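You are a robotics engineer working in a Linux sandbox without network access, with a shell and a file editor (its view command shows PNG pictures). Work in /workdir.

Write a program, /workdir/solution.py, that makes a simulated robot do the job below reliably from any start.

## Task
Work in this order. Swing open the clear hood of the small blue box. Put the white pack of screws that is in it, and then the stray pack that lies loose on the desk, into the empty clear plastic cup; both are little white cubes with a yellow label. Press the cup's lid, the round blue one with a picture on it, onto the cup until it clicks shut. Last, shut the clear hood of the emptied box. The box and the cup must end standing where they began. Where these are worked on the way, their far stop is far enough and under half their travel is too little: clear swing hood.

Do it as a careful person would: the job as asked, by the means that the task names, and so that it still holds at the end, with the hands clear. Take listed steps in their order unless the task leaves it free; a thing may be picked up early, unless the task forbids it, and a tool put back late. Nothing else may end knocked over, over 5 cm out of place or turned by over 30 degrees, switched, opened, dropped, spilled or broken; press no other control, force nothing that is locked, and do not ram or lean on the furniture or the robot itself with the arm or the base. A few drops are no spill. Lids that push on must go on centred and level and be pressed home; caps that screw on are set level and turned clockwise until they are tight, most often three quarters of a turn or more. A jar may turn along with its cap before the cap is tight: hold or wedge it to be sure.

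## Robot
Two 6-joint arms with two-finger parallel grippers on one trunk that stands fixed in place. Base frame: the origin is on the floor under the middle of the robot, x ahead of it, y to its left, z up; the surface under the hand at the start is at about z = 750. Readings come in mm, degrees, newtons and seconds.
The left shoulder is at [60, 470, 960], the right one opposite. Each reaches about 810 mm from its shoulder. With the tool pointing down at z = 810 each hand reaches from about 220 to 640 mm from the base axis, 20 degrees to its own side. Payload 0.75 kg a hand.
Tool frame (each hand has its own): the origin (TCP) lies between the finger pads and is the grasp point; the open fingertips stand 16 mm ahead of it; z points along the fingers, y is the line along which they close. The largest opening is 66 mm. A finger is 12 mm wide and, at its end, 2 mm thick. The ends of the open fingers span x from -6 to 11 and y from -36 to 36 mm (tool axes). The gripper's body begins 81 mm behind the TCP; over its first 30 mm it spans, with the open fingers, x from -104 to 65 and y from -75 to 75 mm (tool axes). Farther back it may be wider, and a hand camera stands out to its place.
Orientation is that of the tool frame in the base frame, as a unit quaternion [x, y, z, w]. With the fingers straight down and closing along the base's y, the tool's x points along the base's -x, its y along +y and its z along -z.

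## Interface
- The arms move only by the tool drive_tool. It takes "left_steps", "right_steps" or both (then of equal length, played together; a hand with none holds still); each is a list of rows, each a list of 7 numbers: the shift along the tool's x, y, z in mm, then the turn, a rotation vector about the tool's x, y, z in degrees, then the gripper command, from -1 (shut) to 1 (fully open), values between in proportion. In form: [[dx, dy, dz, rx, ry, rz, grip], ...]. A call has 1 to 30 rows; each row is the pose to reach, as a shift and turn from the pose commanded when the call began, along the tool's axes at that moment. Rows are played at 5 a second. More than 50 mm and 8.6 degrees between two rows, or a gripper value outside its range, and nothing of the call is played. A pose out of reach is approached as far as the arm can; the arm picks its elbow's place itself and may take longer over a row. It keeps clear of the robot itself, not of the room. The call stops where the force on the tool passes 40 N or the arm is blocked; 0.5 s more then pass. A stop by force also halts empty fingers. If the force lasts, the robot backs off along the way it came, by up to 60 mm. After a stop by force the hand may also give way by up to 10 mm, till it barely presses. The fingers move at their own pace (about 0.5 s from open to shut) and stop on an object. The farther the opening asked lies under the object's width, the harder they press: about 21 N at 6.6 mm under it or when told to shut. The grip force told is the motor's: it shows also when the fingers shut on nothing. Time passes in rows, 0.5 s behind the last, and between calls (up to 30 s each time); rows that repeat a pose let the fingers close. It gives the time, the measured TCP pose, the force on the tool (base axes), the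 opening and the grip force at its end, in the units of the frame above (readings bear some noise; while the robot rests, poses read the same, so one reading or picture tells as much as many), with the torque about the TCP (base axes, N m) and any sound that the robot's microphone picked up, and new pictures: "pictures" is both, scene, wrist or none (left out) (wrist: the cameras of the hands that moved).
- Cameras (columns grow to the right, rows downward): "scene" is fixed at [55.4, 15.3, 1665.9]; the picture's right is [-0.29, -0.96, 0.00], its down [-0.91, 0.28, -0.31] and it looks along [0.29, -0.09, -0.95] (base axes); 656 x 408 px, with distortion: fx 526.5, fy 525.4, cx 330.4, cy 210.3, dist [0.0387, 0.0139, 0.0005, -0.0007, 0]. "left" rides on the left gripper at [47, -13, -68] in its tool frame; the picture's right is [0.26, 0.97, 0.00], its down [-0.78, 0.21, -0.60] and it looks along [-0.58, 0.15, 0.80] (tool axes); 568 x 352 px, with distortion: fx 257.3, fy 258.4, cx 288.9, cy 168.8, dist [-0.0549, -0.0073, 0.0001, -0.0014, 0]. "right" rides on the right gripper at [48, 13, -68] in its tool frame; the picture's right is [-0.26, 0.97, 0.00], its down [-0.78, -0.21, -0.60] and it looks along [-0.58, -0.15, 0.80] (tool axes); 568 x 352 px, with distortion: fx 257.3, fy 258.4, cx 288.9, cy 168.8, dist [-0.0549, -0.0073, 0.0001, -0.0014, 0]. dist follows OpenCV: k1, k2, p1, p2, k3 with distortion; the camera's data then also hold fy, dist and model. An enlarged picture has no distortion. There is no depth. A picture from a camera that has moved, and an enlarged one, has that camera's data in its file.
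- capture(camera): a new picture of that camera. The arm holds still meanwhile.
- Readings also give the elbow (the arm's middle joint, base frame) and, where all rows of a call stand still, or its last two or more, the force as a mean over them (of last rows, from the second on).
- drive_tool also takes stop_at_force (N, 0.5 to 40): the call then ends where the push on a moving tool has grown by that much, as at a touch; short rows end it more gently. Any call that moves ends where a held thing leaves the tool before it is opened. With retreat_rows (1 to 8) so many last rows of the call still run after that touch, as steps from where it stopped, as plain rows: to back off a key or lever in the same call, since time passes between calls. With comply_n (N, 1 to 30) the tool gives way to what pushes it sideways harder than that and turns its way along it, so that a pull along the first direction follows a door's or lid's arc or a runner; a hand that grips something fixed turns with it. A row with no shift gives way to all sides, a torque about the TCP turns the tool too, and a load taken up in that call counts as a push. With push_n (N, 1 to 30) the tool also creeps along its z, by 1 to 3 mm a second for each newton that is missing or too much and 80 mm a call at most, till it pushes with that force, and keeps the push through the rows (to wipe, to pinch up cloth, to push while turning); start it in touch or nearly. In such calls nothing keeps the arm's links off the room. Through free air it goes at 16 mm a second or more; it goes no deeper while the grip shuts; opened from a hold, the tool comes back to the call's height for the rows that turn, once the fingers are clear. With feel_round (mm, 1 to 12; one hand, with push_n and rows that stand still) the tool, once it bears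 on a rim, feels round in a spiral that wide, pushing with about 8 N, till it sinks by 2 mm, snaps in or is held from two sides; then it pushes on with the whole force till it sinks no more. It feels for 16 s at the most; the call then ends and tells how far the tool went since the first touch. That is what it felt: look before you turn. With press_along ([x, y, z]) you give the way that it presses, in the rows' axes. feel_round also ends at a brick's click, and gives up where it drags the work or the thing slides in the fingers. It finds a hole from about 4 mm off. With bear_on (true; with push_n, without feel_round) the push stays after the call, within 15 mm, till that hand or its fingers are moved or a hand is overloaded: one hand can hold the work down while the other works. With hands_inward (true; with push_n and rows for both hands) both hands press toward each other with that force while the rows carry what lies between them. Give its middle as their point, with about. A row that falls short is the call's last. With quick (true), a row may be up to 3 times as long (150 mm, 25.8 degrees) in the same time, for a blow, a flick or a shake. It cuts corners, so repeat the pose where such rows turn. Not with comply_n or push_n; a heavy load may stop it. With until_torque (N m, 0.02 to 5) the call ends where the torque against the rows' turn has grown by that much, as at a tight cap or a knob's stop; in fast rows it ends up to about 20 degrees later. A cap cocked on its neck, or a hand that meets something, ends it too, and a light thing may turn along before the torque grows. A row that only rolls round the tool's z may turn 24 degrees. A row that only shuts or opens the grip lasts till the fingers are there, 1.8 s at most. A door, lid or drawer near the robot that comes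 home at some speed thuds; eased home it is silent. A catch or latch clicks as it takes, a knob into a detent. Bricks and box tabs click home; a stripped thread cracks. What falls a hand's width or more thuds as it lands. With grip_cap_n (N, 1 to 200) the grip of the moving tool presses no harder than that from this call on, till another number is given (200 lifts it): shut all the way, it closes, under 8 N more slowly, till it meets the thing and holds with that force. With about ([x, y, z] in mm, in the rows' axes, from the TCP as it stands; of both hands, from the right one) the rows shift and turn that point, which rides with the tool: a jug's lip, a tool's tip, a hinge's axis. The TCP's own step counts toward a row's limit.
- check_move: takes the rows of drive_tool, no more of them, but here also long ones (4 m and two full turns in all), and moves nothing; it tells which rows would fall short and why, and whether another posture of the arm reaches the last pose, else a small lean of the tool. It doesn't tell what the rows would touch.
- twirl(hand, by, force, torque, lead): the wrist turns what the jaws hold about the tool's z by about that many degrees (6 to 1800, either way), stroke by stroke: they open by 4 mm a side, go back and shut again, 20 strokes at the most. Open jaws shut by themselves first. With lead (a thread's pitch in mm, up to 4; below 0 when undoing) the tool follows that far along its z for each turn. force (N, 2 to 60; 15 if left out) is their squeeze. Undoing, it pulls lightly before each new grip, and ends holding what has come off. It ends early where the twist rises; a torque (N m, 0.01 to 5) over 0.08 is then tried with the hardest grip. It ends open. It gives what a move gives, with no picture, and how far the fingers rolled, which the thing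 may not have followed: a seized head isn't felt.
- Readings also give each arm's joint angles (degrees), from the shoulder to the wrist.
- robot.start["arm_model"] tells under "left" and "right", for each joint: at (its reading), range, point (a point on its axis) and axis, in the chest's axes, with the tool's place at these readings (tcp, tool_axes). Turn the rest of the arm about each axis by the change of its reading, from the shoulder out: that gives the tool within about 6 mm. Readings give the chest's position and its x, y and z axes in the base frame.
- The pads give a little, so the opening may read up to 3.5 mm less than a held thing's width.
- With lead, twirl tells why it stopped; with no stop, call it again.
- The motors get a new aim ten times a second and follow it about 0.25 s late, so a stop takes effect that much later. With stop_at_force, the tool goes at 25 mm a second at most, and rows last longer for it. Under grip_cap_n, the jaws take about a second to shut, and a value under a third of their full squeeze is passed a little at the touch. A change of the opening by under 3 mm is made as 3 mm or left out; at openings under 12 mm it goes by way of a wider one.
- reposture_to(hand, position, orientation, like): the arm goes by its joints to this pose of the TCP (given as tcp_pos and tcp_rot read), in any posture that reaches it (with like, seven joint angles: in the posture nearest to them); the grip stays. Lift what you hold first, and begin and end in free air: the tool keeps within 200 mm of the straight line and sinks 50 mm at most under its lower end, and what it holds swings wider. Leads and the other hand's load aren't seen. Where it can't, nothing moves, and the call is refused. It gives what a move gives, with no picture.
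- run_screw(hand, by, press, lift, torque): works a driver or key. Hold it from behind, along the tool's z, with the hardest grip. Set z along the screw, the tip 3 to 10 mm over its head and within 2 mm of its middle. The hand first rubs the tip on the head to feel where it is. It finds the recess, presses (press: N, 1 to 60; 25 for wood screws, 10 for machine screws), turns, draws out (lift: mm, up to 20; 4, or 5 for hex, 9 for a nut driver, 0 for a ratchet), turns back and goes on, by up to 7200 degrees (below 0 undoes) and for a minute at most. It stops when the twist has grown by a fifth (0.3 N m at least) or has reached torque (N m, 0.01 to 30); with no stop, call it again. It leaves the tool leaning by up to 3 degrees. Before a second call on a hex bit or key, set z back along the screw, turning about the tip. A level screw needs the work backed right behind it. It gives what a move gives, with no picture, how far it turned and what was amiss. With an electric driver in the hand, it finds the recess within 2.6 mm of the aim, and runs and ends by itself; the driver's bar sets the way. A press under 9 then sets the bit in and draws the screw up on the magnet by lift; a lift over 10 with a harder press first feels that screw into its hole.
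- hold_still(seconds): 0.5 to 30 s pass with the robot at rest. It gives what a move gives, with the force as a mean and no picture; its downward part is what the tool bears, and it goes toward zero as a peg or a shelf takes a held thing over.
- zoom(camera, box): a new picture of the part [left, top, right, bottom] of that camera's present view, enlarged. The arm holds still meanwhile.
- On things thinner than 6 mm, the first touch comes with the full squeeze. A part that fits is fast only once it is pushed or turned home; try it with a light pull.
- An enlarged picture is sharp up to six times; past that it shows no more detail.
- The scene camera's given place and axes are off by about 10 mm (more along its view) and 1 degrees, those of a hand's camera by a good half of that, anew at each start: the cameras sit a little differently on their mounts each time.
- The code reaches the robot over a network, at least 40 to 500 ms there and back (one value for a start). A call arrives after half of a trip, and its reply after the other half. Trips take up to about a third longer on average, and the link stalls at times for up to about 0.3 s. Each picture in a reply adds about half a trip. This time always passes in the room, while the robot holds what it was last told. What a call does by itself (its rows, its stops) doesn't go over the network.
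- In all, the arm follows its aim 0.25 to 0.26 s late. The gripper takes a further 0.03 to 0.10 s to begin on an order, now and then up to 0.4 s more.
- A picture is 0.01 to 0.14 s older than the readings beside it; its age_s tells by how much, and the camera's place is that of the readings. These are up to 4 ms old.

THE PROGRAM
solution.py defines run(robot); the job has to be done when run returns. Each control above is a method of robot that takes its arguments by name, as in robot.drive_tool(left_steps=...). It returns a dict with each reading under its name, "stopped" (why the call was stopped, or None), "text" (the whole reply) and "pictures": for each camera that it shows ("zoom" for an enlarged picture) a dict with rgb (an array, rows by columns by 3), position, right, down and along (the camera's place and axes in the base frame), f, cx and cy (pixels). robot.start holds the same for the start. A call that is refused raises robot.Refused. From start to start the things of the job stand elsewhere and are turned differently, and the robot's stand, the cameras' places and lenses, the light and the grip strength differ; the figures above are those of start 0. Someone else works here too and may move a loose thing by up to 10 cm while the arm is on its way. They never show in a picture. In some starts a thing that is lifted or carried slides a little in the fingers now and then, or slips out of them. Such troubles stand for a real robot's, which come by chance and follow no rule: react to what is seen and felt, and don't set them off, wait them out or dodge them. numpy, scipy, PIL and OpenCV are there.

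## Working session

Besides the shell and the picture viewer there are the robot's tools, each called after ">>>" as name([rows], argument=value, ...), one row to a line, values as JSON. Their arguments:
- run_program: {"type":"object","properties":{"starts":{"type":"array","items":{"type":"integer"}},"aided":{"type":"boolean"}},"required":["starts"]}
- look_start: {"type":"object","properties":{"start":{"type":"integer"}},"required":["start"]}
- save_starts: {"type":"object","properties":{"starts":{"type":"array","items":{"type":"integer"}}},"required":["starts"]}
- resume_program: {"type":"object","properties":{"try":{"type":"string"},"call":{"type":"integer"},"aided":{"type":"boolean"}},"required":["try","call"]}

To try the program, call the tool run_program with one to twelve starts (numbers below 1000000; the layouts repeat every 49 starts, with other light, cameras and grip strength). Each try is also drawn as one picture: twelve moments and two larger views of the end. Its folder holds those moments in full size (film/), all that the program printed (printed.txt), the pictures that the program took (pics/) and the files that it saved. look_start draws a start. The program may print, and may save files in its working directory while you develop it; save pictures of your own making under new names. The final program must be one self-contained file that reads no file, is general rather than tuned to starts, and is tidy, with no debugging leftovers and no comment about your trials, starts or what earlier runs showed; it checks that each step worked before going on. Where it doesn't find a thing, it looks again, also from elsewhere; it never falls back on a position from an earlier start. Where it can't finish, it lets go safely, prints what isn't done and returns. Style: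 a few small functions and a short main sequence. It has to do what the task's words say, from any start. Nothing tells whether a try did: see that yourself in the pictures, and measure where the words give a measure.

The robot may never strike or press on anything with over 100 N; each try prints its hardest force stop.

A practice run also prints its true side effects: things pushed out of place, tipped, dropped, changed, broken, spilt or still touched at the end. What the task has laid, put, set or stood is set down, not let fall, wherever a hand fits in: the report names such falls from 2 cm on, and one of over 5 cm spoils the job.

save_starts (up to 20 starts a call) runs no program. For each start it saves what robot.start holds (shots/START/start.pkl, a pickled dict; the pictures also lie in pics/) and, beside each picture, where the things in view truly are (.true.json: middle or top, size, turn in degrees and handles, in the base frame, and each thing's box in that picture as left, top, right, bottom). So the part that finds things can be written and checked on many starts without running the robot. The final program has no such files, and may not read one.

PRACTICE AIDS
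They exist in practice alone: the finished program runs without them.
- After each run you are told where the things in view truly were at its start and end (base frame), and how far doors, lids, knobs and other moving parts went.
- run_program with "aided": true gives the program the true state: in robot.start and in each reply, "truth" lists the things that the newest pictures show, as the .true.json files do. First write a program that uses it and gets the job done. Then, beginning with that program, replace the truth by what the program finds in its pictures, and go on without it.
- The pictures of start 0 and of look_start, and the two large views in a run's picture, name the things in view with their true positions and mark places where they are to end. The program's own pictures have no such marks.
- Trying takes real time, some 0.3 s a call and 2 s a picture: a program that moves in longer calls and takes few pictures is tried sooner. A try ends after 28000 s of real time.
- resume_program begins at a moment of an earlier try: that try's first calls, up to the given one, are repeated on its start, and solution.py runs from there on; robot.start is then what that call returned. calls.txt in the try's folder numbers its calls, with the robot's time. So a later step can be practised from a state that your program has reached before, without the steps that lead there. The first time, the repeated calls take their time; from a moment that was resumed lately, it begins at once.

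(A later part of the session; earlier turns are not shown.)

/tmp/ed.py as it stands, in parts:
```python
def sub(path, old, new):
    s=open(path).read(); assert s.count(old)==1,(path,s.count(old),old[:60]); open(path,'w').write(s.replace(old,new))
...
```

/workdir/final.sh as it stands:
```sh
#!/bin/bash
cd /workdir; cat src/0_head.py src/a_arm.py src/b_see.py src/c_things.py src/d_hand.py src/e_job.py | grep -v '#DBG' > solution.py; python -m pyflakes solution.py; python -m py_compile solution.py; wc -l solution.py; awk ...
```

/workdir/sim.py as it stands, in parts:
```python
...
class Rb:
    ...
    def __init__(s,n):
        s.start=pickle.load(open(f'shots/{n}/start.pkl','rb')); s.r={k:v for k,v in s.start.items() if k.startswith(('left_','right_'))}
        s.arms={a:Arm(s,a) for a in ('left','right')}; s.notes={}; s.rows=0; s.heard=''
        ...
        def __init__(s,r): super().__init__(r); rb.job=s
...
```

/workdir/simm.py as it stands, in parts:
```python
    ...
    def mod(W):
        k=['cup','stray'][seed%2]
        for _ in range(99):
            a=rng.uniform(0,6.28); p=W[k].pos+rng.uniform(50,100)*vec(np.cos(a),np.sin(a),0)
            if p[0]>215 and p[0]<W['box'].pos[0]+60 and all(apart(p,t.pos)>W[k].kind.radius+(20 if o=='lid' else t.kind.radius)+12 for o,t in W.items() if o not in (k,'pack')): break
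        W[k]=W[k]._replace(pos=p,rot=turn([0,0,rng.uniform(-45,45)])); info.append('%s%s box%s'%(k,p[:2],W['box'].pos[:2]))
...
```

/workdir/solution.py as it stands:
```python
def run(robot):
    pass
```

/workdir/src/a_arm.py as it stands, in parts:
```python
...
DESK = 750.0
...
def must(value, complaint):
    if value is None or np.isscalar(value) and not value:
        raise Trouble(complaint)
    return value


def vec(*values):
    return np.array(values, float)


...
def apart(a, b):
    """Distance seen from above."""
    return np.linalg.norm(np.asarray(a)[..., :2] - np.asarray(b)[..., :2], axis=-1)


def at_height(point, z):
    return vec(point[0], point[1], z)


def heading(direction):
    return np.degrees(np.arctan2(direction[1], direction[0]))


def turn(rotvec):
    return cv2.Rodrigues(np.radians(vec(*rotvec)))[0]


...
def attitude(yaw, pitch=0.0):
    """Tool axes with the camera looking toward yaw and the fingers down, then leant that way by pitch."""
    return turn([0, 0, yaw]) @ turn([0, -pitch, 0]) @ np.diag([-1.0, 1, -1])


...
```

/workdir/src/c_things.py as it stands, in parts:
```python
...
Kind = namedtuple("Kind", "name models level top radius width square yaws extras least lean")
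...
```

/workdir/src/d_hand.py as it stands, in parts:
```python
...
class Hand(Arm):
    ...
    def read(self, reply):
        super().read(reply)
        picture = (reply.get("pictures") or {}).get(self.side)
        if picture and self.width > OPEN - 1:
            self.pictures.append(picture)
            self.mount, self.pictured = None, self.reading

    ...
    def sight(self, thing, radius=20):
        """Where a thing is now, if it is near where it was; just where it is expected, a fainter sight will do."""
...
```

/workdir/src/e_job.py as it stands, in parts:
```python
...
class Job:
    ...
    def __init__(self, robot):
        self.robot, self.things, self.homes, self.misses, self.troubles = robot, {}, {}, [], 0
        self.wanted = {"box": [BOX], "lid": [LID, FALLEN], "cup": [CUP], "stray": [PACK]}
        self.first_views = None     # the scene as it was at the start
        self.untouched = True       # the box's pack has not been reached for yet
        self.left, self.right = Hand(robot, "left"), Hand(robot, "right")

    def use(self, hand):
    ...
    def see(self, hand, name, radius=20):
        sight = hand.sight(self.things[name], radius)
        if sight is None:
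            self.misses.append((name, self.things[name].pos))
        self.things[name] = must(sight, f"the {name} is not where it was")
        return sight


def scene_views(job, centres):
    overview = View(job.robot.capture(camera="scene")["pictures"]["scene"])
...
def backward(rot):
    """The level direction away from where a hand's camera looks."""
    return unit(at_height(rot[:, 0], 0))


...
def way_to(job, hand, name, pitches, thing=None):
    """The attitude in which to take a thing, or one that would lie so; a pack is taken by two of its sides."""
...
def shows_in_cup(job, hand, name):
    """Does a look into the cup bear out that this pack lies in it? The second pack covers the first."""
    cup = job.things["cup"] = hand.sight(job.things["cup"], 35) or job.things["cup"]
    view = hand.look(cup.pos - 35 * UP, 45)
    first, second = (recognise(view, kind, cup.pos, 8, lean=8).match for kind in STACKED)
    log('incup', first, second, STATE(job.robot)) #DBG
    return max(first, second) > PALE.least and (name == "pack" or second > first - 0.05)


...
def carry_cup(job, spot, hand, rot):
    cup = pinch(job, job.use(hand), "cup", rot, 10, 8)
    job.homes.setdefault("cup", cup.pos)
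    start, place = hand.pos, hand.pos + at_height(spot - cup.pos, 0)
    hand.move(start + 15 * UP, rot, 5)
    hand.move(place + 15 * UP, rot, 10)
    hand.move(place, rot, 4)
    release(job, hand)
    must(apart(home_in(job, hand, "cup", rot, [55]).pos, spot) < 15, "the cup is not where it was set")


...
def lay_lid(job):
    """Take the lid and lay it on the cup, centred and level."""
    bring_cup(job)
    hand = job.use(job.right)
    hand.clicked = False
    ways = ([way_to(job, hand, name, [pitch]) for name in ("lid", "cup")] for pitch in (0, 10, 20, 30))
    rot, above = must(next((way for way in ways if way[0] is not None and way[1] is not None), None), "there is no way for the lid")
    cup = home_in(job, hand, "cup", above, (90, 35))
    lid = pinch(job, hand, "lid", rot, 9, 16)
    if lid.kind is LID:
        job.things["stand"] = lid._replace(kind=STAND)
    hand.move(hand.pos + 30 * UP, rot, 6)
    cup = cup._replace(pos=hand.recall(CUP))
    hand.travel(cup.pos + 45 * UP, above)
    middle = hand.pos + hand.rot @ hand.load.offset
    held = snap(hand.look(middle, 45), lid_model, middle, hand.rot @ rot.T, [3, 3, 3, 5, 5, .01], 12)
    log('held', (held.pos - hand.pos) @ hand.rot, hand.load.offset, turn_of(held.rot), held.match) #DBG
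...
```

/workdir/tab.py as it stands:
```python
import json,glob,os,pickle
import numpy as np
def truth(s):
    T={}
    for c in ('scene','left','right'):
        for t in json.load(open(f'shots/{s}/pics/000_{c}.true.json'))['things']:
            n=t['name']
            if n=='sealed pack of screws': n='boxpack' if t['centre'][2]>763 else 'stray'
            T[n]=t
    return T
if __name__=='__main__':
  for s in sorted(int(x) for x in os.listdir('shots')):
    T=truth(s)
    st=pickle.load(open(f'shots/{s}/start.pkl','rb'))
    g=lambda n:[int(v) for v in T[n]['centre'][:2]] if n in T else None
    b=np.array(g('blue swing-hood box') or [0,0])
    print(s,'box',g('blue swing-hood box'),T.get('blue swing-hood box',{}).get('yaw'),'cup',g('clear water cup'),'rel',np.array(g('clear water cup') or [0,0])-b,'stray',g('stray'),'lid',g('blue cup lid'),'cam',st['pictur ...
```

```bash
cd /workdir && cat src/b_see.py src/c_things.py src/d_hand.py
```

```text
# ---------------------------------------------------------------- pictures

# Short straight pieces (n, 2, 3) of a thing's outline that show in a channel of the picture. They are
# "signed" if the channel is higher on their inner side; a change by "faint" counts as half an edge.
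Edges = namedtuple("Edges", "pieces channel signed faint weight")
Sight = namedtuple("Sight", "kind pos rot extra match")


class View:
    """A picture without distortion, in log brightness, with its camera's place and axes."""

    def __init__(self, picture):
        self.place = vec(*picture["position"])
        self.axes = np.array([picture[name] for name in ("right", "down", "along")], float)
        self.focal = vec(picture["f"], picture.get("fy", picture["f"]))
        self.centre = vec(picture["cx"], picture["cy"])
        rgb = np.ascontiguousarray(picture["rgb"])
        if picture.get("dist") is not None:
            lens = np.r_[np.c_[np.diag(self.focal), self.centre], [[0, 0, 1]]]
            rgb = cv2.undistort(rgb, lens, vec(*picture["dist"]))
        self.size = vec(*rgb.shape[1::-1])
        self.light = light = np.log(cv2.GaussianBlur(rgb.astype(np.float32), (0, 0), 0.8) + 20)
        self.channels = {"grey": light.mean(2), "blue": light[..., 2] - light[..., :2].mean(2),
                         "red": light[..., 0]}

    def moved(self, pos, rot):
        """The same picture with its camera carried along by a turn and a shift."""
        view = copy(self)
        view.place, view.axes = pos + rot @ self.place, self.axes @ rot.T
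        return view

    def changes(self, earlier, kept):
        """The same picture, blank wherever an earlier one shows the same, except round the kept things."""
        change = cv2.GaussianBlur(np.abs(self.light - earlier.light).max(2), (0, 0), 3) > 0.1
        shown = cv2.dilate(change.astype(np.uint8), np.ones((int(30 * self.scale(kept[0].pos)),) * 2))
        for thing in kept:
            cv2.circle(shown, np.int32(self.pixel(thing.pos)), int(60 * self.scale(thing.pos)), 1, -1)
        view = copy(self)
        view.channels = {name: np.where(shown, channel, np.float32("nan")) for name, channel in self.channels.items()}
        return view

    def pixel(self, points):
        local = (points - self.place) @ self.axes.T
        return local[..., :2] / np.maximum(local[..., 2:], 1) * self.focal + self.centre

    def scale(self, point):
        """Pixels per mm at a point."""
        return self.focal[0] / max((point - self.place) @ self.axes[2], 1)

    def window(self, point, radius):
        """The part of the picture around a point, for zoom."""
        half = np.minimum(radius * self.scale(point), self.size / 2)
        middle = np.clip(self.pixel(point), half, self.size - half)
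        return [int(v) for v in np.r_[middle - half, middle + half]]

    def sample(self, channel, pixels):
        return cv2.remap(self.channels[channel], pixels.astype(np.float32), None, cv2.INTER_LINEAR,
                         borderValue=np.nan)


def outline(corners, count):
    """A line through the corners in short pieces; counterclockwise, its inner side is the enclosed one."""
    corners = np.array(corners, float)
    run = np.r_[0, np.cumsum(np.linalg.norm(np.diff(corners, axis=0), axis=1))]
    marks = np.linspace(0, run[-1], count + 1)
    points = np.stack([np.interp(marks, run, c) for c in corners.T], -1)
    return np.stack([points[:-1], points[1:]], 1)


def circle(radius, z):
    angles = np.linspace(0, 2 * np.pi, 61)
    points = np.c_[radius * np.cos(angles), radius * np.sin(angles), z + 0 * angles]
    return np.stack([points[:-1], points[1:]], 1)


def rectangle(x, y, z, corner):
    """The straight sides of a rounded rectangle with these half sizes."""
    half = np.r_[outline([[corner - x, -y, z], [x - corner, -y, z]], 14),
                 outline([[x, corner - y, z], [x, y - corner, z]], 14)]
    return np.r_[half, half * [-1, -1, 1]]


def alignment(slope, edges):
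    """Slopes (complex) as marks up to 1 long; those of unsigned edges point to twice their angle."""
    power = 1 if edges.signed else 2
    slope = np.where(np.isfinite(slope), slope, 0)
    return slope ** power / (np.abs(slope) ** power + edges.faint ** power)


def scan(view, shape, around, radius, yaws, avoid):
    """The best few poses of a shape that lies level near a point, found in a straightened top view."""
    cell = max(0.5, 1 / view.scale(around))
    size = max(apart(edges.pieces, [0, 0]).max() for edges in shape) + 2
    marks = np.arange(-radius - size, radius + size, cell)
    plane = np.stack([*np.meshgrid(marks, marks), np.zeros((len(marks),) * 2)], -1) + around
    pixels, maps = view.pixel(plane), np.zeros((len(yaws), *plane.shape[:2]), np.float32)
    for edges in shape:
        down, right = np.gradient(view.sample(edges.channel, pixels))
        field = alignment(2 * (right + 1j * down), edges)
        for total, yaw in zip(maps, yaws):
            ends = edges.pieces @ turn([0, 0, yaw]).T
            normal = unit(ends[:, 1] - ends[:, 0]) @ [1j, -1, 0]
            kernel = np.zeros((2 * int(size / cell) + 1,) * 2, complex)
            spots = np.rint(ends.mean(1)[:, 1::-1] / cell).astype(int) + len(kernel) // 2
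            np.add.at(kernel, tuple(spots.T), normal ** (2 - edges.signed) * edges.weight / len(ends))
            total += sum(cv2.filter2D(part(field), -1, part(kernel), borderType=0) for part in (np.real, np.imag))
    maps = gaussian_filter(maps, (0, 0.8 / cell, 0.8 / cell))
    maps[:, apart(plane, around) > radius] = -1
    for other in avoid:
        maps[:, apart(plane, other.pos) < other.kind.radius] = -1
        if other.kind.name == "lid":
            maps[:, apart(pixels, view.pixel(other.pos)) < other.kind.radius * view.scale(other.pos)] = -1
    poses = []
    for _ in range(3):
        yaw, row, column = np.unravel_index(maps.argmax(), maps.shape)
        poses.append((plane[row, column], turn([0, 0, yaws[yaw]])))
        maps[:, apart(plane, plane[row, column]) < 6] = -1
    return poses


def snap(view, model, pos, rot, spread, reach, extra=()):
    """Pull a model's outline onto the edges within reach (pixels) of it.

    model(eye, *extra) lists its Edges as seen from a place in its own axes. spread says how sure
    the given values are: x, y, z, the three turns and the extra ones.
    """
    spread, eye = vec(*spread), (view.place - pos) @ rot

    def state(x):
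        x = x * spread
        return pos + x[:3], turn(x[3:6]) @ rot, extra + x[6:]

    def drawn(x):
        p, r, more = state(x)
        return view.pixel(np.concatenate([edges.pieces for edges in model(eye, *more)]) @ r.T + p)

    shape, x = model(eye, *extra), np.zeros(len(spread))
    cuts = np.cumsum([len(edges.pieces) for edges in shape])[:-1]
    for width in np.geomspace(reach, 1.2, 9):
        ends = drawn(x)
        middle, along = ends.mean(1), unit(ends[:, 1] - ends[:, 0] + 1e-9)
        normal, steps = along[:, ::-1] * [1, -1], np.linspace(-2, 2, 25) * width
        probes = middle[:, None] + steps[:, None] * normal[:, None]
        pull, trust, match = [], [], 0
        for edges, at, n, a in zip(shape, *(np.split(v, cuts) for v in (probes, normal, along))):
            across, lengthwise = (view.sample(edges.channel, at + d[:, None])
                                  - view.sample(edges.channel, at - d[:, None]) for d in (n, a))
            mark = np.maximum(alignment(across + 1j * lengthwise, edges).real, 0)
            near = np.exp(-0.5 * (steps / width) ** 2)
            share = np.nan_to_num(mark * across ** 2) * near
            pull.append(share @ steps / (share.sum(1) + 1e-9))
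            trust.append((mark * near).max(1) * edges.weight * 100 / len(at))
            match += edges.weight * np.mean(alignment(across + 1j * lengthwise, edges).real @ near) / near.sum()
        pull, trust = np.concatenate(pull), np.concatenate(trust)
        slopes = np.array([((drawn(x + d) - ends).mean(1) * normal).sum(1) for d in 0.01 * np.eye(len(x))]) * 100
        step = 0 * x
        for _ in range(4):
            weighted = slopes * trust / (width ** 2 + 4 * (pull - step @ slopes) ** 2)
            step = np.linalg.solve(weighted @ slopes.T + np.eye(len(x)), weighted @ pull - x)
        x = x + step
    return Sight(None, *state(x), match)


# ---------------------------------------------------------------- what the things look like

HINGE = 30.0                # the hood's axis above the tray's rim
HOOD_TRAVEL = 72.0
# The shut hood's arch from its lip to its back edge, (x, z) from the axis.
ARCH = np.array([(-35.9, -26.2), (-36.4, -10), (-35.9, 0), (-34.8, 10), (-32.3, 20.2), (-27.7, 29.3), (-20.5, 35.3),
                 (-12.3, 38.9), (-5, 39.4), (3, 38.4), (12.3, 35.3), (20.5, 31.3), (28.7, 25.2), (34.8, 17.2),
                 (36.9, 10), (35.9, 2), (30.7, -4.5)])


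def facing(pieces, inner, eye):
    """The pieces, run so that a point lies on their inner side as seen from the eye."""
    side = (np.cross(pieces[:, 1] - pieces[:, 0], inner - pieces[:, 0]) * (eye - pieces[:, 0])).sum(1)
    return np.where(side[:, None, None] > 0, pieces, pieces[:, ::-1])


def finger_model(eye):
    """The dark open fingers, in the tool's axes."""
    sides = ([[15.3, 48.9, -18], [8.5, 35.2, 15]], [[7.5, 33, 16], [-1, 33, 16]], [[-2, 33.1, 15], [-13.5, 36.1, -18]])
    pieces = [facing(outline(np.multiply(side, [1, way, 1]), count), vec(3, 34.5 * way, 5), eye)[:, ::-1]
              for way in (1, -1) for side, count in zip(sides, (14, 8, 14))]
    return [Edges(np.concatenate(pieces), "grey", True, 0.1, 1)]


def pack_model(eye):
    return [Edges(rectangle(12.85, 12.85, 0, 3), "grey", True, 0.06, 1)]


def pale_pack_model(eye):
    """A pack on any ground; on a white one it may be the darker of the two."""
    return [Edges(rectangle(12.85, 12.85, 0, 3), "grey", False, 0.03, 1)]


def tipped_pack_model(eye):
    return [Edges(rectangle(12.85, 10.85, 0, 3), "grey", False, 0.03, 1)]


def upturned_label_model(eye):
    return [Edges(rectangle(11.7, 9.8, 0, 2)[:, ::-1], "blue", True, 0.05, 1)]


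def label_model(eye):
    """The yellow label on a pack's front, from the middle of its top."""
    sides = outline([[-13, 11.7, -15], [-13, 11.7, -2], [-13, -11.7, -2], [-13, -11.7, -15]], 30)
    return [Edges(facing(sides, vec(-13, 0, -11), eye)[:, ::-1], "blue", True, 0.1, 1)]


def cup_model(eye):
    return [Edges(circle(27.2, 0), "grey", False, 0.015, 0.65), Edges(circle(18.8, -88), "grey", False, 0.015, 0.35)]


def lid_model(eye):
    return [Edges(circle(19.25, 0), "red", True, 0.04, 0.3), Edges(circle(23.15, 0), "red", True, 0.04, 0.3),
            Edges(circle(31.45, -2), "blue", True, 0.04, 0.4)]


def glaring_lid_model(eye):
    """The lid with a lamp mirrored in its flat top: a white disc in a blue rim."""
    return [Edges(circle(28.9, 0), "red", True, 0.1, 0.5), Edges(circle(28.9, 0)[:, ::-1], "blue", True, 0.04, 0.5)]


def box_model(eye, angle=0.0):
    """The blue tray and hinge pins, and the clear hood swung open by an angle."""
    hinge, side = HINGE * UP, 5.5 * unit(np.cross([0, 1, 0], eye - HINGE * UP))
    pins = [facing(outline([[0, 32 * way, HINGE], [0, 38 * way, HINGE]], 5) + side * k, hinge, eye)
            for way in (1, -1) for k in (1, -1)]
    arches = [outline(np.insert(ARCH, 1, y, 1), 36) for y in (-38.5, 38.5)]
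    ends = [outline([[x, -36, z], [x, 36, z]], count) for (x, z), count in zip(ARCH[[0, -1]], (18, 13))]
    cheeks = [outline([[-35.8, y, -24.4], [-14.4, y, -11.8]], 12) for y in (-38, 38)]
    hood = [Edges(np.concatenate(part) @ turn([0, angle, 0]).T + hinge, "grey", False, 0.02, weight)
            for part, weight in ((arches, 0.18), (ends, 0.11), (cheeks, 0.18))]
    return [Edges(rectangle(39.4, 36.8, 0, 6) + [7, 0, 0], "blue", True, 0.04, 0.4),
            Edges(np.concatenate(pins), "blue", True, 0.04, 0.13), *hood]


# level: the height of a model's origin; top: of the thing; yaws and extras: what is tried first;
# least: the match that counts as seen; lean: how well a sight tells the upright, in degrees.
Kind = namedtuple("Kind", "name models level top radius width square yaws extras least lean")
PACK = Kind("pack", [pack_model], DESK + 21.5, DESK + 22, 18, 26, 10, range(-45, 45, 10), [()], 0.6, 20)
BOXED = PACK._replace(level=PACK.level + 4)
PALE = PACK._replace(models=[pale_pack_model], least=0.64)
STACKED = [PALE._replace(level=DESK + 42), PALE._replace(level=DESK + 64)]      # in the tapering cup
TIPPED = PALE._replace(models=[tipped_pack_model, upturned_label_model], level=DESK + 25.5, top=DESK + 26,
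                       yaws=range(-90, 90, 10))
CUP = Kind("cup", [cup_model], DESK + 89.5, DESK + 90, 28, 54, 0, [0], [()], 0.4, 1.0)
LID = Kind("lid", [lid_model, glaring_lid_model], DESK + 116, DESK + 116, 32, 63, 0, [0], [()], 0.5, 0.4)
FALLEN = LID._replace(level=DESK + 7, top=DESK + 7)
STAND = LID._replace(top=DESK + 108, radius=18, width=36)
SEALED = LID._replace(name="shut cup", level=DESK + 93, top=DESK + 93)
BOX = Kind("box", [box_model], DESK + 8, DESK + 82, 55, 84, 35, range(-24, 25, 6), [(a,) for a in range(0, 73, 9)], 0.35, 1.5)


def recognise(view, kind, near, radius, avoid=(), lean=3.0):
    """The best sight of a thing near a point; its match tells whether it is there at all."""
    near, reach = at_height(near, kind.level), np.clip(2.5 * view.scale(near), 3, 14)

    def best(starts):
        fits = [(snap(view, model, pos, rot, [5, 5, 1.5, lean, lean, 6] + [12] * len(extra), reach, extra), model)
                for model, pos, rot, extra in starts]
        return max(fits, key=lambda fit: fit[0].match)

    def level_part(model):
        return [edges for edges in model(500 * UP) if np.abs(edges.pieces[..., 2]).max() < 5]

    sight, model = best((model, pos, rot, extra) for model in kind.models for extra in kind.extras[::4]
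                        for pos, rot in scan(view, level_part(model), near, radius, kind.yaws, avoid))
    return best((model, sight.pos, sight.rot, extra) for extra in kind.extras)[0]._replace(kind=kind)


# ---------------------------------------------------------------- hands

def hull(opening):
    """Points on the outside of a hand, from between its fingertips, in the tool's axes."""
    fingers = [(x, way * (opening / 2 + y), 16 - back) for back in range(0, 97, 8) for way in (1, -1)
               for x in (8.2 + 0.21 * back, max(-1.7 - 0.35 * back, -29)) for y in (0, min(1.5 + 0.41 * back, 24))]
    camera = product((38, 55), range(-26, 27, 13), [-64])
    body = [(x, y, z) for x in np.linspace(-104, 65, 14) for z in (-81, -130)
            for y in np.linspace(-1, 1, 11) * np.interp(x, (-104, -26, 26, 65), (26, 75, 75, 30))]
    wrist = product((-45, 0, 45), (-45, 0, 45), range(-150, -251, -25))
    return np.array([*fingers, *camera, *body, *wrist]) - TIP


def gap(points, thing):
    """How far these points keep from a thing, taken as a round or square column."""
    kind, beyond = thing.kind, np.abs((points - thing.pos) @ thing.rot)[..., :2] - thing.kind.square
    beside = np.linalg.norm(np.maximum(beyond, 0), axis=-1) + kind.square - kind.width / 2
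    return np.maximum(beside, points[..., 2] - kind.top).min()


def clearance(points, things):
    """How far these points keep from the things and from the arms' stand."""
    return min([(points[..., ::2] - MOUNT).max(-1).min()] + [gap(points, thing) for thing in things])


def in_tool(view, pos, rot):
    """A view in the axes of a tool that has this pose."""
    return view.moved(-rot.T @ pos, rot.T)


# What a hand holds: its name, its place in the tool's axes, its width, and the hand's pitch when it took it.
Load = namedtuple("Load", "name offset width pitch")


class Hand(Arm):
    """An arm with its camera. Its own fingers tell it how the camera sits, and the things how the joints do."""

    def __init__(self, robot, side):
        self.pictures, self.mount = [], None
        self.seen, self.last, self.clues = {}, None, []
        super().__init__(robot, side)
        self.camera = in_tool(View(robot.start["pictures"][side]), *self.reading)

    def read(self, reply):
        super().read(reply)
        picture = (reply.get("pictures") or {}).get(self.side)
        if picture and self.width > OPEN - 1:
            self.pictures.append(picture)
            self.mount, self.pictured = None, self.reading

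    def grip(self, opening, force=200):
        self.last = None
        return super().grip(opening, force)

    def in_room(self, view):
        """A view given in the tool's axes, from where the camera truly is."""
        if self.mount is None:
            blend = np.mean([picture["rgb"] for picture in self.pictures], 0)
            fingers = in_tool(View({**self.pictures[-1], "rgb": blend}), *self.pictured)
            self.mount = max((snap(fingers, finger_model, vec(*shift), np.eye(3), [6, 6, 6, .4, .4, .4], 12)
                              for shift in product((-9, 0, 9), (-9, 0, 9), (-7, 7))), key=lambda sight: sight.match)
            log(self.side, 'mount', len(self.pictures), self.mount.pos, self.mount.match) #DBG
        return in_tool(view, self.mount.pos, self.mount.rot).moved(self.pos, self.rot)

    def look(self, point, radius):
        box = self.in_room(self.camera).window(point, radius)
        picture = self.robot.zoom(camera=self.side, box=box)["pictures"]["zoom"]
        return self.in_room(in_tool(View(picture), *self.reading))

    def learn(self, sight):
        """Fit the joints' offsets to all sights so far: things stand upright at a known height, and stay put.

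        A sight is kept as a matrix that gives the thing's place and tilt from the offsets and a 1.
        """
        kind, turning = sight.kind, self.jacobian[3:]
        slope = np.r_[self.jacobian[:3] + np.cross(np.radians(turning.T), sight.pos - self.pos).T, turning[:2]]
        tilt = np.degrees(np.cross(UP, sight.rot[:, 2]))[:2]
        form = np.c_[slope, np.r_[sight.pos - kind.level * UP, tilt] - slope @ self.offsets]
        self.clues += list(form[2:] / [[1.5], [kind.lean], [kind.lean]])
        if self.last is kind:
            drift = (form - self.seen[kind.name])[:2]
            if np.linalg.norm(drift @ np.r_[self.offsets, 1]) < 3 + np.linalg.norm(drift[:, :6] * PLAY):
                self.clues += list(drift / 0.8)
        self.seen[kind.name], self.last = form, kind
        before, clues = self.rot, np.r_[self.clues, np.eye(6, 7) / PLAY[:, None]]
        self.offsets = least_squares(lambda offsets: clues @ np.r_[offsets, 1], self.offsets, loss="soft_l1").x
        self.locate()
        return sight._replace(pos=self.recall(kind), rot=turn([0, 0, heading(self.rot @ before.T @ sight.rot[:, 0])]))

    def recall(self, kind):
        """Where this hand saw such a thing last, by all that it knows now."""
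        return at_height(self.seen[kind.name] @ np.r_[self.offsets, 1], kind.level)

    def sight(self, thing, radius=20):
        """Where a thing is now, if it is near where it was; just where it is expected, a fainter sight will do."""
        sight = recognise(self.look(thing.pos, thing.kind.radius + radius), thing.kind, thing.pos, radius)
        log(self.side, 'sight', sight.kind.name, sight.pos, turn_of(sight.rot), sight.extra, sight.match) #DBG
        if sight.match < thing.kind.least * (0.8 if apart(sight.pos, thing.pos) < 10 else 1):
            return None
        sight = self.learn(sight)
        log('   ->', sight.pos, 'off', self.offsets, TRUTH(self.robot, sight)) #DBG
        return sight

    def travel(self, pos, rot):
        """Go up, across and down to near a pose; to and from its parking place the arm swings round drawn in."""
        watch = {"pictures": "wrist"} if len(self.pictures) < 7 else {}
        if apart(self.pos, pos) > 40 or np.linalg.norm(turn_of(rot @ self.rot.T)) > 30:
            if self.pos[2] < CRUISE - 10:
                self.move(self.drawn_in(at_height(self.pos, CRUISE), self.rot))
            near, far = sorted((self.pos, pos), key=lambda point: apart(point, self.shoulder))
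            if apart(near, self.shoulder) < 280 and abs(self.bearing(far) - self.bearing(near)) > 15:
                corner = self.shoulder + 290 * unit(at_height(far - self.shoulder, 0)) + 50 * UP
                self.swing(corner, attitude(self.bearing(far)), **watch)
            self.swing(self.drawn_in(at_height(pos, max(pos[2], CRUISE)), rot), rot, **watch)
        self.move(self.drawn_in(pos, rot), rot, 30)

    def park(self):
        """Take the hand aside, out of the scene camera's and the other arm's way."""
        place = self.shoulder + (vec(200, -30, 80) if self.side == "left" else vec(220, -130, 80))
        if np.linalg.norm(self.pos - place) > 20:
            self.travel(place, attitude(self.bearing(place)))
```

```bash
cd /workdir && cat simm.py && cat sim.py | head -120 && cat ed.py
```

```text
"""dry run with a thing moved: python simm.py seed0 seed1 [layouts]"""
from sim import *
import sim
from multiprocessing import Pool
def mk(n,seed,info):
    rng=np.random.default_rng(seed*100+n+7777)
    def mod(W):
        k=['cup','stray'][seed%2]
        for _ in range(99):
            a=rng.uniform(0,6.28); p=W[k].pos+rng.uniform(50,100)*vec(np.cos(a),np.sin(a),0)
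            if p[0]>215 and p[0]<W['box'].pos[0]+60 and all(apart(p,t.pos)>W[k].kind.radius+(20 if o=='lid' else t.kind.radius)+12 for o,t in W.items() if o not in (k,'pack')): break
        W[k]=W[k]._replace(pos=p,rot=turn([0,0,rng.uniform(-45,45)])); info.append('%s%s box%s'%(k,p[:2],W['box'].pos[:2]))
    return mod
def f(a):
    n,seed=a; info=[]
    try: r=sim.one(n,mk(n,seed,info))
    except Exception as e: r='%d crash %r'%(n,e)
    return '%d: %s %s'%(seed,info[0],r)
if __name__=='__main__':
    L=[int(a) for a in sys.argv[3:]] or [s for s in range(49) if s!=5]
    with Pool(2) as p:
        for r in p.imap(f,[(n,s) for s in range(int(sys.argv[1]),int(sys.argv[2])) for n in L]): print(r,flush=True)
"""Kinematic dry run of the whole job with true positions: reach, wrist singularity, clearances."""
import sys,pickle,time,traceback
from tab import truth
def log(*a): pass
def TRUTH(*a): return ''
def STATE(*a): return []
def LOOK(*a): pass
for f in ('a_arm','b_see','c_things','d_hand','e_job'): exec(open(f'/workdir/src/{f}.py').read())
np.set_printoptions(precision=0,suppress=True)
FRICTION={1:np.zeros(6),-1:np.zeros(6)}; STIFFNESS=1e9
class Rb:
    class Refused(Exception): pass
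    def __init__(s,n):
        s.start=pickle.load(open(f'shots/{n}/start.pkl','rb')); s.r={k:v for k,v in s.start.items() if k.startswith(('left_','right_'))}
        s.arms={a:Arm(s,a) for a in ('left','right')}; s.notes={}; s.rows=0; s.heard=''
    def note(s,k,v):
        fr=[f.name for f in traceback.extract_stack() if f.name not in ('note','drive_tool','send','follow','move','<module>','run','attempt','<lambda>','one','wrap')]
        if v<s.notes.get(k,(1e9,))[0]: s.notes[k]=(v,'/'.join(fr[-3:]))
    def drive_tool(s,left_steps=None,right_steps=None,**k):
        side='left' if left_steps else 'right'; rows=np.array(left_steps or right_steps); a=s.arms[side]; p0,r0=a.pos,a.rot; pp,rr=p0,r0
        hand=getattr(s.job,side); text=s.heard; s.heard=''
        for row in rows:
            p,r=p0+r0@row[:3],r0@turn(row[3:6]); s.rows+=1
            if np.linalg.norm(p-pp)>50 or np.linalg.norm(turn_of(r@rr.T))>8.6: raise s.Refused('step')
            pp,rr=p,r; q,_,miss=a.inverse(p,r,a.joints); s.note('jump',-np.abs(q-a.joints).max()); a.joints=q
            if miss>1: text+='out of reach'
            s.note('wrist',q[4]); s.note('elbow',q[2])
            w=33*(row[6]+1); pts=p+(hull(max(w,s.r[side+'_width']))+TIP)@r.T
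            s.note('mount',clearance(pts,[])); s.note('desk',pts[:,2].min()-DESK)
            for n,t in s.W.items():
                if n=='bottle':
                    d=np.maximum(apart(pts,t.pos)-np.interp(pts[:,2],(980,1050),(43,17)),pts[:,2]-1068).min(); s.note(n,d)
                elif not(hand.load and hand.load.name==n) and not(n==s.focus or {n,s.focus}<={'box','pack'} or {n,s.focus}=={'lid','stand'}): s.note(n,clearance(pts,[t]))
        a.locate()
        w=33*(rows[-1][6]+1)
        if w==0 and 'grip_cap_n' in k: w=s.job.things[s.focus].kind.width-1
        elif w==0 and hand.load: w=s.r[side+'_width']
        s.r.update({side+'_tcp_pos':a.pos,side+'_tcp_rot':Rotation.from_matrix(a.rot).as_quat(),side+'_joint angles':np.insert(a.joints,2,0),side+'_width':w,side+'_contact_force':[0,0,0]})
        if hand.load and hand.load.name in s.W: s.W[hand.load.name]=s.W[hand.load.name]._replace(pos=a.pos+a.rot@hand.load.offset)
        return {**s.r,'stopped':None,'text':text}
def S(k,p,yaw=0,e=()): return Sight(k,at_height(p,k.level),turn([0,0,yaw]),vec(*e),1)
def one(n,mod=None):
    rb=Rb(n); T=truth(n); b=T['clear swing hood']['pivot'] if 'clear swing hood' in T else [522,75,0]
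    W=rb.W={'box':S(BOX,b,0,[0]),'lid':S(LID,[b[0]+7-49,b[1]-325]),'cup':S(CUP,T['clear water cup']['centre']),'stray':S(PACK,T['stray']['centre'],(T['stray']['yaw']+45)%90-45),'bottle':S(CUP,[b[0]+66,b[1]+204]),'pack':S(BOXED,[b[0]-5,b[1]])}
    if mod: mod(W)
    rb.focus=None; G=globals(); O={k:G[k] for k in ('Job','survey','twist_hood','roll_hood','press_lid','snap','release','put_in_cup','lay_lid','carry_cup','set_down','home_in','view_box','print') if k in G}; out=[]
    class J(Job):
        def __init__(s,r): super().__init__(r); rb.job=s
        def see(s,hand,name,radius=20):
            rb.focus=name; t=W[name]; t=t._replace(kind=s.things[name].kind,pos=at_height(t.pos,s.things[name].kind.level)); hand.seen[t.kind.name]=np.c_[np.zeros((5,6)),np.r_[t.pos,0,0]]
            v=hand.camera.moved(hand.pos,hand.rot); px=v.pixel(t.pos); rb.note('inview',min(px.min(),(v.size-px).min())/v.scale(t.pos)-t.kind.radius)
            s.things[name]=t; return t
    def survey(job,v):
        job.things.update({k:W[k] for k in job.wanted}); view_box(job); job.see(overlook(job,W['cup'].pos),'cup')
    def tw(job,a,p):
        O['twist_hood'](job,a,p); W['box']=W['box']._replace(extra=vec(max(0,W['box'].extra[0]+a[0]-a[-1]))); job.left.clicked=a is SHUTTING
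    def ro(job,a,b): O['roll_hood'](job,a,b); W['box']=W['box']._replace(extra=vec(np.clip(W['box'].extra[0]+b-a,3,72)))
    def pr(job): O['press_lid'](job); job.right.clicked=True
    def sn(view,model,pos,rot,*a): return Sight(None,pos,rot,(),1)
    def put(job,name): O['put_in_cup'](job,name); del W[name]
    def lay(job): W['stand']=W['lid']._replace(kind=STAND); O['lay_lid'](job); del W['lid']
    def cc(job,sp,h,r):
        p=W["cup"].pos; O["carry_cup"](job,sp,h,r); out.append("cup%d%s%.0f%s"%(apart(p,W["cup"].pos),h.side[0],abs(np.degrees(np.arcsin(r[2,0]))),"late" if job.left.clicked else "" if "lid" in W else "back"))
    def sd(job,hand):
        name=hand.load.name; O['set_down'](job,hand); W[name]=job.things[name]; out.append('%s:%s%s'%(hand.side[0],name,(W[name].pos-W['box'].pos)[:2]))
    def hi(job,hand,name,*a): rb.focus=name; return O['home_in'](job,hand,name,*a)
    def vb(job): rb.focus='box'; return O['view_box'](job)
    G.update(Job=J,survey=survey,twist_hood=tw,roll_hood=ro,press_lid=pr,snap=sn,put_in_cup=put,lay_lid=lay,carry_cup=cc,set_down=sd,home_in=hi,view_box=vb,print=lambda *a:out.append(' '.join(map(str,a))))
    Hand.look=lambda *a:None; G['shows_in_cup']=lambda *a:True; G['recognise']=lambda v,k,p,*a:S(k,p)
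    try: run(rb)
    finally: G.update(O); del G['print']
    lim={'jump':-15,'wrist':12,'elbow':42,'desk':1,'mount':4,'inview':-15,'bottle':25,'cup':3}
    return '%s %s rows %d | %s'%(n,' '.join(dict.fromkeys(out)),rb.rows,'; '.join('%s %.0f %s'%(k,*v) for k,v in rb.notes.items() if v[0]<lim.get(k,8)))
if __name__=='__main__':
    for n in [int(a) for a in sys.argv[1:]] or [s for s in range(49) if s!=5]: print(one(n),flush=True)
def sub(path, old, new):
    s=open(path).read(); assert s.count(old)==1,(path,s.count(old),old[:60]); open(path,'w').write(s.replace(old,new))
def func(path, name, new):
    """replace a top-level function"""
    import re
    s=open(path).read(); m=re.search(r'^def %s\(.*?(?=\n\n\n|\Z)'%name, s, re.S|re.M); assert m,name
    open(path,'w').write(s[:m.start()]+new.strip('\n')+('\n' if m.end()==len(s) else '')+s[m.end():])
J='/workdir/src/e_job.py'; C='/workdir/src/c_things.py'; H='/workdir/src/d_hand.py'; A='/workdir/src/a_arm.py'; B='/workdir/src/b_see.py'
```

```bash
cd /workdir && python - <<'E'
exec(open('/workdir/ed.py').read())
sub(J,'''        self.untouched = True       # the box's pack has not been reached for yet
''','''        self.untouched = True       # the box's pack has not been reached for yet
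        self.cup_carried = False
''')
sub(J,'''        self.things[name] = must(sight, f"the {name} is not where it was")
        return sight
''','''        self.things[name] = must(sight, f"the {name} is not where it was")
        if name == "cup" and not self.cup_carried and apart(sight.pos, self.homes.get(name, sight.pos)) < 25:
            self.homes[name] = sight.pos        # a closer look at the place where it began
        return sight
''')
sub(J,'''    job.homes.setdefault("cup", cup.pos)
''','''    job.cup_carried = True
''')
sub(J,'''    cup = job.things["cup"]
    home = job.homes.get("cup", cup.pos)
''','''    cup, home = job.things["cup"], job.homes["cup"]
''')
sub('/workdir/sim.py','''            s.things[name]=t; return t
''','''            if name=='cup' and not s.cup_carried and apart(t.pos,s.homes.get(name,t.pos))<25: s.homes[name]=t.pos
            s.things[name]=t; return t
''')
E
cat simp.py | head -50; ./final.sh 2>&1 | tail -9; for n in 108 486 701 756 817 911 1182; do :; done; awk 'length>120{print FNR": "$0}' solution.py
```

```text
"""dry run with errors in the places: python simp.py seed0 seed1 [layouts]"""
from sim import *
import sim
from multiprocessing import Pool
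def f(a):
    n,seed=a; rng=np.random.default_rng(seed*100+n)
    def mod(W):
        common=rng.normal(0,6,2)
        for k in W:
            d=common+(0 if k in('box','pack','bottle') else rng.normal(0,3,2))
            W[k]=W[k]._replace(pos=W[k].pos+[*d,0],rot=turn([0,0,rng.normal(0,2) if k=='stray' else 0])@W[k].rot)
    try: return '%d: '%seed+sim.one(n,mod)
    except Exception as e: return '%d: %d crash %r'%(seed,n,e)
if __name__=='__main__':
    L=[int(a) for a in sys.argv[3:]] or [s for s in range(49) if s!=5]
    with Pool(2) as p:
        for r in p.imap(f,[(n,s) for s in range(int(sys.argv[1]),int(sys.argv[2])) for n in L]): print(r,flush=True)
python3.13: No module named pyflakes
1294 solution.py
solution.py: 108: 121
solution.py: 486: 126
solution.py: 704: 124
solution.py: 759: 124
solution.py: 820: 126
solution.py: 914: 123
solution.py: 1184: 132
108:         self.reading = vec(*reply[self.side + "_tcp_pos"]), Rotation.from_quat(reply[self.side + "_tcp_rot"]).as_matrix()
486: BOX = Kind("box", [box_model], DESK + 8, DESK + 82, 55, 84, 35, range(-24, 25, 6), [(a,) for a in range(0, 73, 9)], 0.35, 1.5)
704:         found[name] = sight._replace(pos=at_height(sight.pos, sight.kind.level), rot=turn([0, 0, heading(sight.rot[:, 0])]))
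759:     wider = first + 0.4 * (distances[0] - 50) * backward(rot)        # shows more around the thing, but a load would hide it
820:     """A spot for what the hand holds where the right hand can take it from above: its pose there, and the hand's attitude."""
914:     """Set the fingers astride the hood, slide the box home, and turn the hood past its catch, bearing down ever harder."""
1184:     rot, above = must(next((way for way in ways if way[0] is not None and way[1] is not None), None), "there is no way for the lid")
```

```bash
cd /workdir && python - <<'E'
exec(open('/workdir/ed.py').read())
sub(A,'''        self.reading = vec(*reply[self.side + "_tcp_pos"]), Rotation.from_quat(reply[self.side + "_tcp_rot"]).as_matrix()
''','''        pos, quaternion = reply[self.side + "_tcp_pos"], reply[self.side + "_tcp_rot"]
        self.reading = vec(*pos), Rotation.from_quat(quaternion).as_matrix()
''')
sub(C,'''BOX = Kind("box", [box_model], DESK + 8, DESK + 82, 55, 84, 35, range(-24, 25, 6), [(a,) for a in range(0, 73, 9)], 0.35, 1.5)
''','''BOX = Kind("box", [box_model], DESK + 8, DESK + 82, 55, 84, 35, range(-24, 25, 6),
           [(angle,) for angle in range(0, 73, 9)], 0.35, 1.5)
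''')
sub(J,'''        found[name] = sight._replace(pos=at_height(sight.pos, sight.kind.level), rot=turn([0, 0, heading(sight.rot[:, 0])]))
''','''        level = turn([0, 0, heading(sight.rot[:, 0])])
        found[name] = sight._replace(pos=at_height(sight.pos, sight.kind.level), rot=level)
''')
sub(J,'''    wider = first + 0.4 * (distances[0] - 50) * backward(rot)        # shows more around the thing, but a load would hide it
''','''    wider = first + 0.4 * (distances[0] - 50) * backward(rot)       # shows more, unless a load hides it
''')
sub(J,'''"""A spot for what the hand holds where the right hand can take it from above: its pose there, and the hand's attitude."""''',
'''"""A spot where the right hand can take this hand's load from above: its pose there, and this hand's attitude."""''')
sub(J,'''"""Set the fingers astride the hood, slide the box home, and turn the hood past its catch, bearing down ever harder."""''',
'''"""Set the fingers astride the hood, slide the box home, and turn the hood past its catch, bearing down on it."""''')
sub(J,'''    ways = ([way_to(job, hand, name, [pitch]) for name in ("lid", "cup")] for pitch in (0, 10, 20, 30))
    rot, above = must(next((way for way in ways if way[0] is not None and way[1] is not None), None), "there is no way for the lid")
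''','''    ways = ([way_to(job, hand, name, [pitch]) for name in ("lid", "cup")] for pitch in (0, 10, 20, 30))
    ways = (way for way in ways if all(rot is not None for rot in way))
    rot, above = must(next(ways, None), "there is no way for the lid")
''')
E
cat > names.py <<'E'
import ast,builtins,sys,symtable
src=open('/workdir/solution.py').read(); t=ast.parse(src)
top=set()
for n in t.body:
    if isinstance(n,(ast.FunctionDef,ast.ClassDef)): top.add(n.name)
    elif isinstance(n,(ast.Import,ast.ImportFrom)): top|={(a.asname or a.name) for a in n.names}
    elif isinstance(n,ast.Assign): top|={x.id for tt in n.targets for x in ast.walk(tt) if isinstance(x,ast.Name)}
used=set()
def walk(s):
    for y in s.get_symbols():
        if y.is_referenced() and (y.is_global() or s.get_type()=='module'): used.add(y.get_name())
        if s.get_type()=='function' and y.is_local() and not y.is_referenced() and y.get_name() not in('_','self','eye') and not any(y.get_name() in [z.get_name() for z in c.get_symbols()] for c in s.get_children()): print('unused local',s.get_name(),y.get_name())
    for c in s.get_children(): walk(c)
walk(symtable.symtable(src,'s','exec'))
print('undefined',used-top-set(dir(builtins))); print('unused',top-used)
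attrs={n.attr for n in ast.walk(t) if isinstance(n,ast.Attribute) and isinstance(n.ctx,ast.Load)}
for c in t.body:
    if isinstance(c,ast.ClassDef):
        print(c.name,'unused methods',[f.name for f in c.body if isinstance(f,ast.FunctionDef) and f.name not in attrs])
E
sed -i 's/python -m pyflakes solution.py; /python names.py; /' final.sh; tail -c 50 src/e_job.py | xxd | tail -2; ./final.sh
```

```text
unused local outline marks
unused local scan total
unused local genexpr .0
unused local genexpr .0
unused local genexpr .0
unused local genexpr .0
unused local finger_model sides
unused local box_model angle
unused local box_model hinge
unused local box_model side
unused local genexpr .0
unused local genexpr .0
unused local hull opening
unused local genexpr .0
unused local others names
unused local scene_views overview
unused local hand_views job
unused local search avoid
unused local genexpr .0
unused local choose slide
unused local choose narrow
unused local choose wide
unused local genexpr .0
unused local genexpr .0
unused local attitudes pitches
unused local attitudes bearing
unused local free_spots name
unused local free_spots room
unused local free_spots corner
unused local genexpr .0
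unused local genexpr .0
unused local genexpr .0
unused local genexpr .0
unused local genexpr .0
unused local genexpr .0
unused local genexpr .0
unused local genexpr .0
unused local genexpr pitch
unused local genexpr .0
unused local genexpr .0
undefined {'angle'}
unused {'run'}
Trouble unused methods []
Slip unused methods []
Arm unused methods []
View unused methods []
Hand unused methods []
Job unused methods []
1298 solution.pybash: xxd: command not found
```

```bash
cd /workdir && timeout 560 python simm.py 0 1 > v/m0.txt; grep -c Done v/m0.txt; grep -v "Done" v/m0.txt | cut -c1-260; grep Trouble v/m0.txt | cut -c1-260 | head
```

```text
48
0: cup[425.  41.] box[572. 175.] 17 cup69l10 Trouble: there is no room for the pack l:pack[-170. -320.] cup69l10late Done. rows 1489 | elbow 38 shut_cup/lay/lay_lid
```

```bash
cd /workdir && python - <<'E'
exec(open('/workdir/ed.py').read())
sub('/workdir/sim.py',"    if mod: mod(W)\n","    home0=W['cup'].pos\n    if mod: mod(W)\n")
sub('/workdir/sim.py',"def __init__(s,r): super().__init__(r); rb.job=s","def __init__(s,r): super().__init__(r); rb.job=s; s.homes['cup']=home0")
E
(timeout 570 python simm.py 2 3 > v/m0.txt; timeout 300 python simm.py 4 5 >> v/m0.txt); grep -c Done v/m0.txt; grep -v "Done" v/m0.txt | cut -c1-260; grep Trouble v/m0.txt | cut -c1-260 | head
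```

```text
96
4: cup[449.  77.] box[572. 175.] 17 cup111l10 Trouble: there is no room for the pack l:pack[-170. -320.] cup43r10back Done. rows 1473 | elbow 38 shut_cup/lay/lay_lid
```

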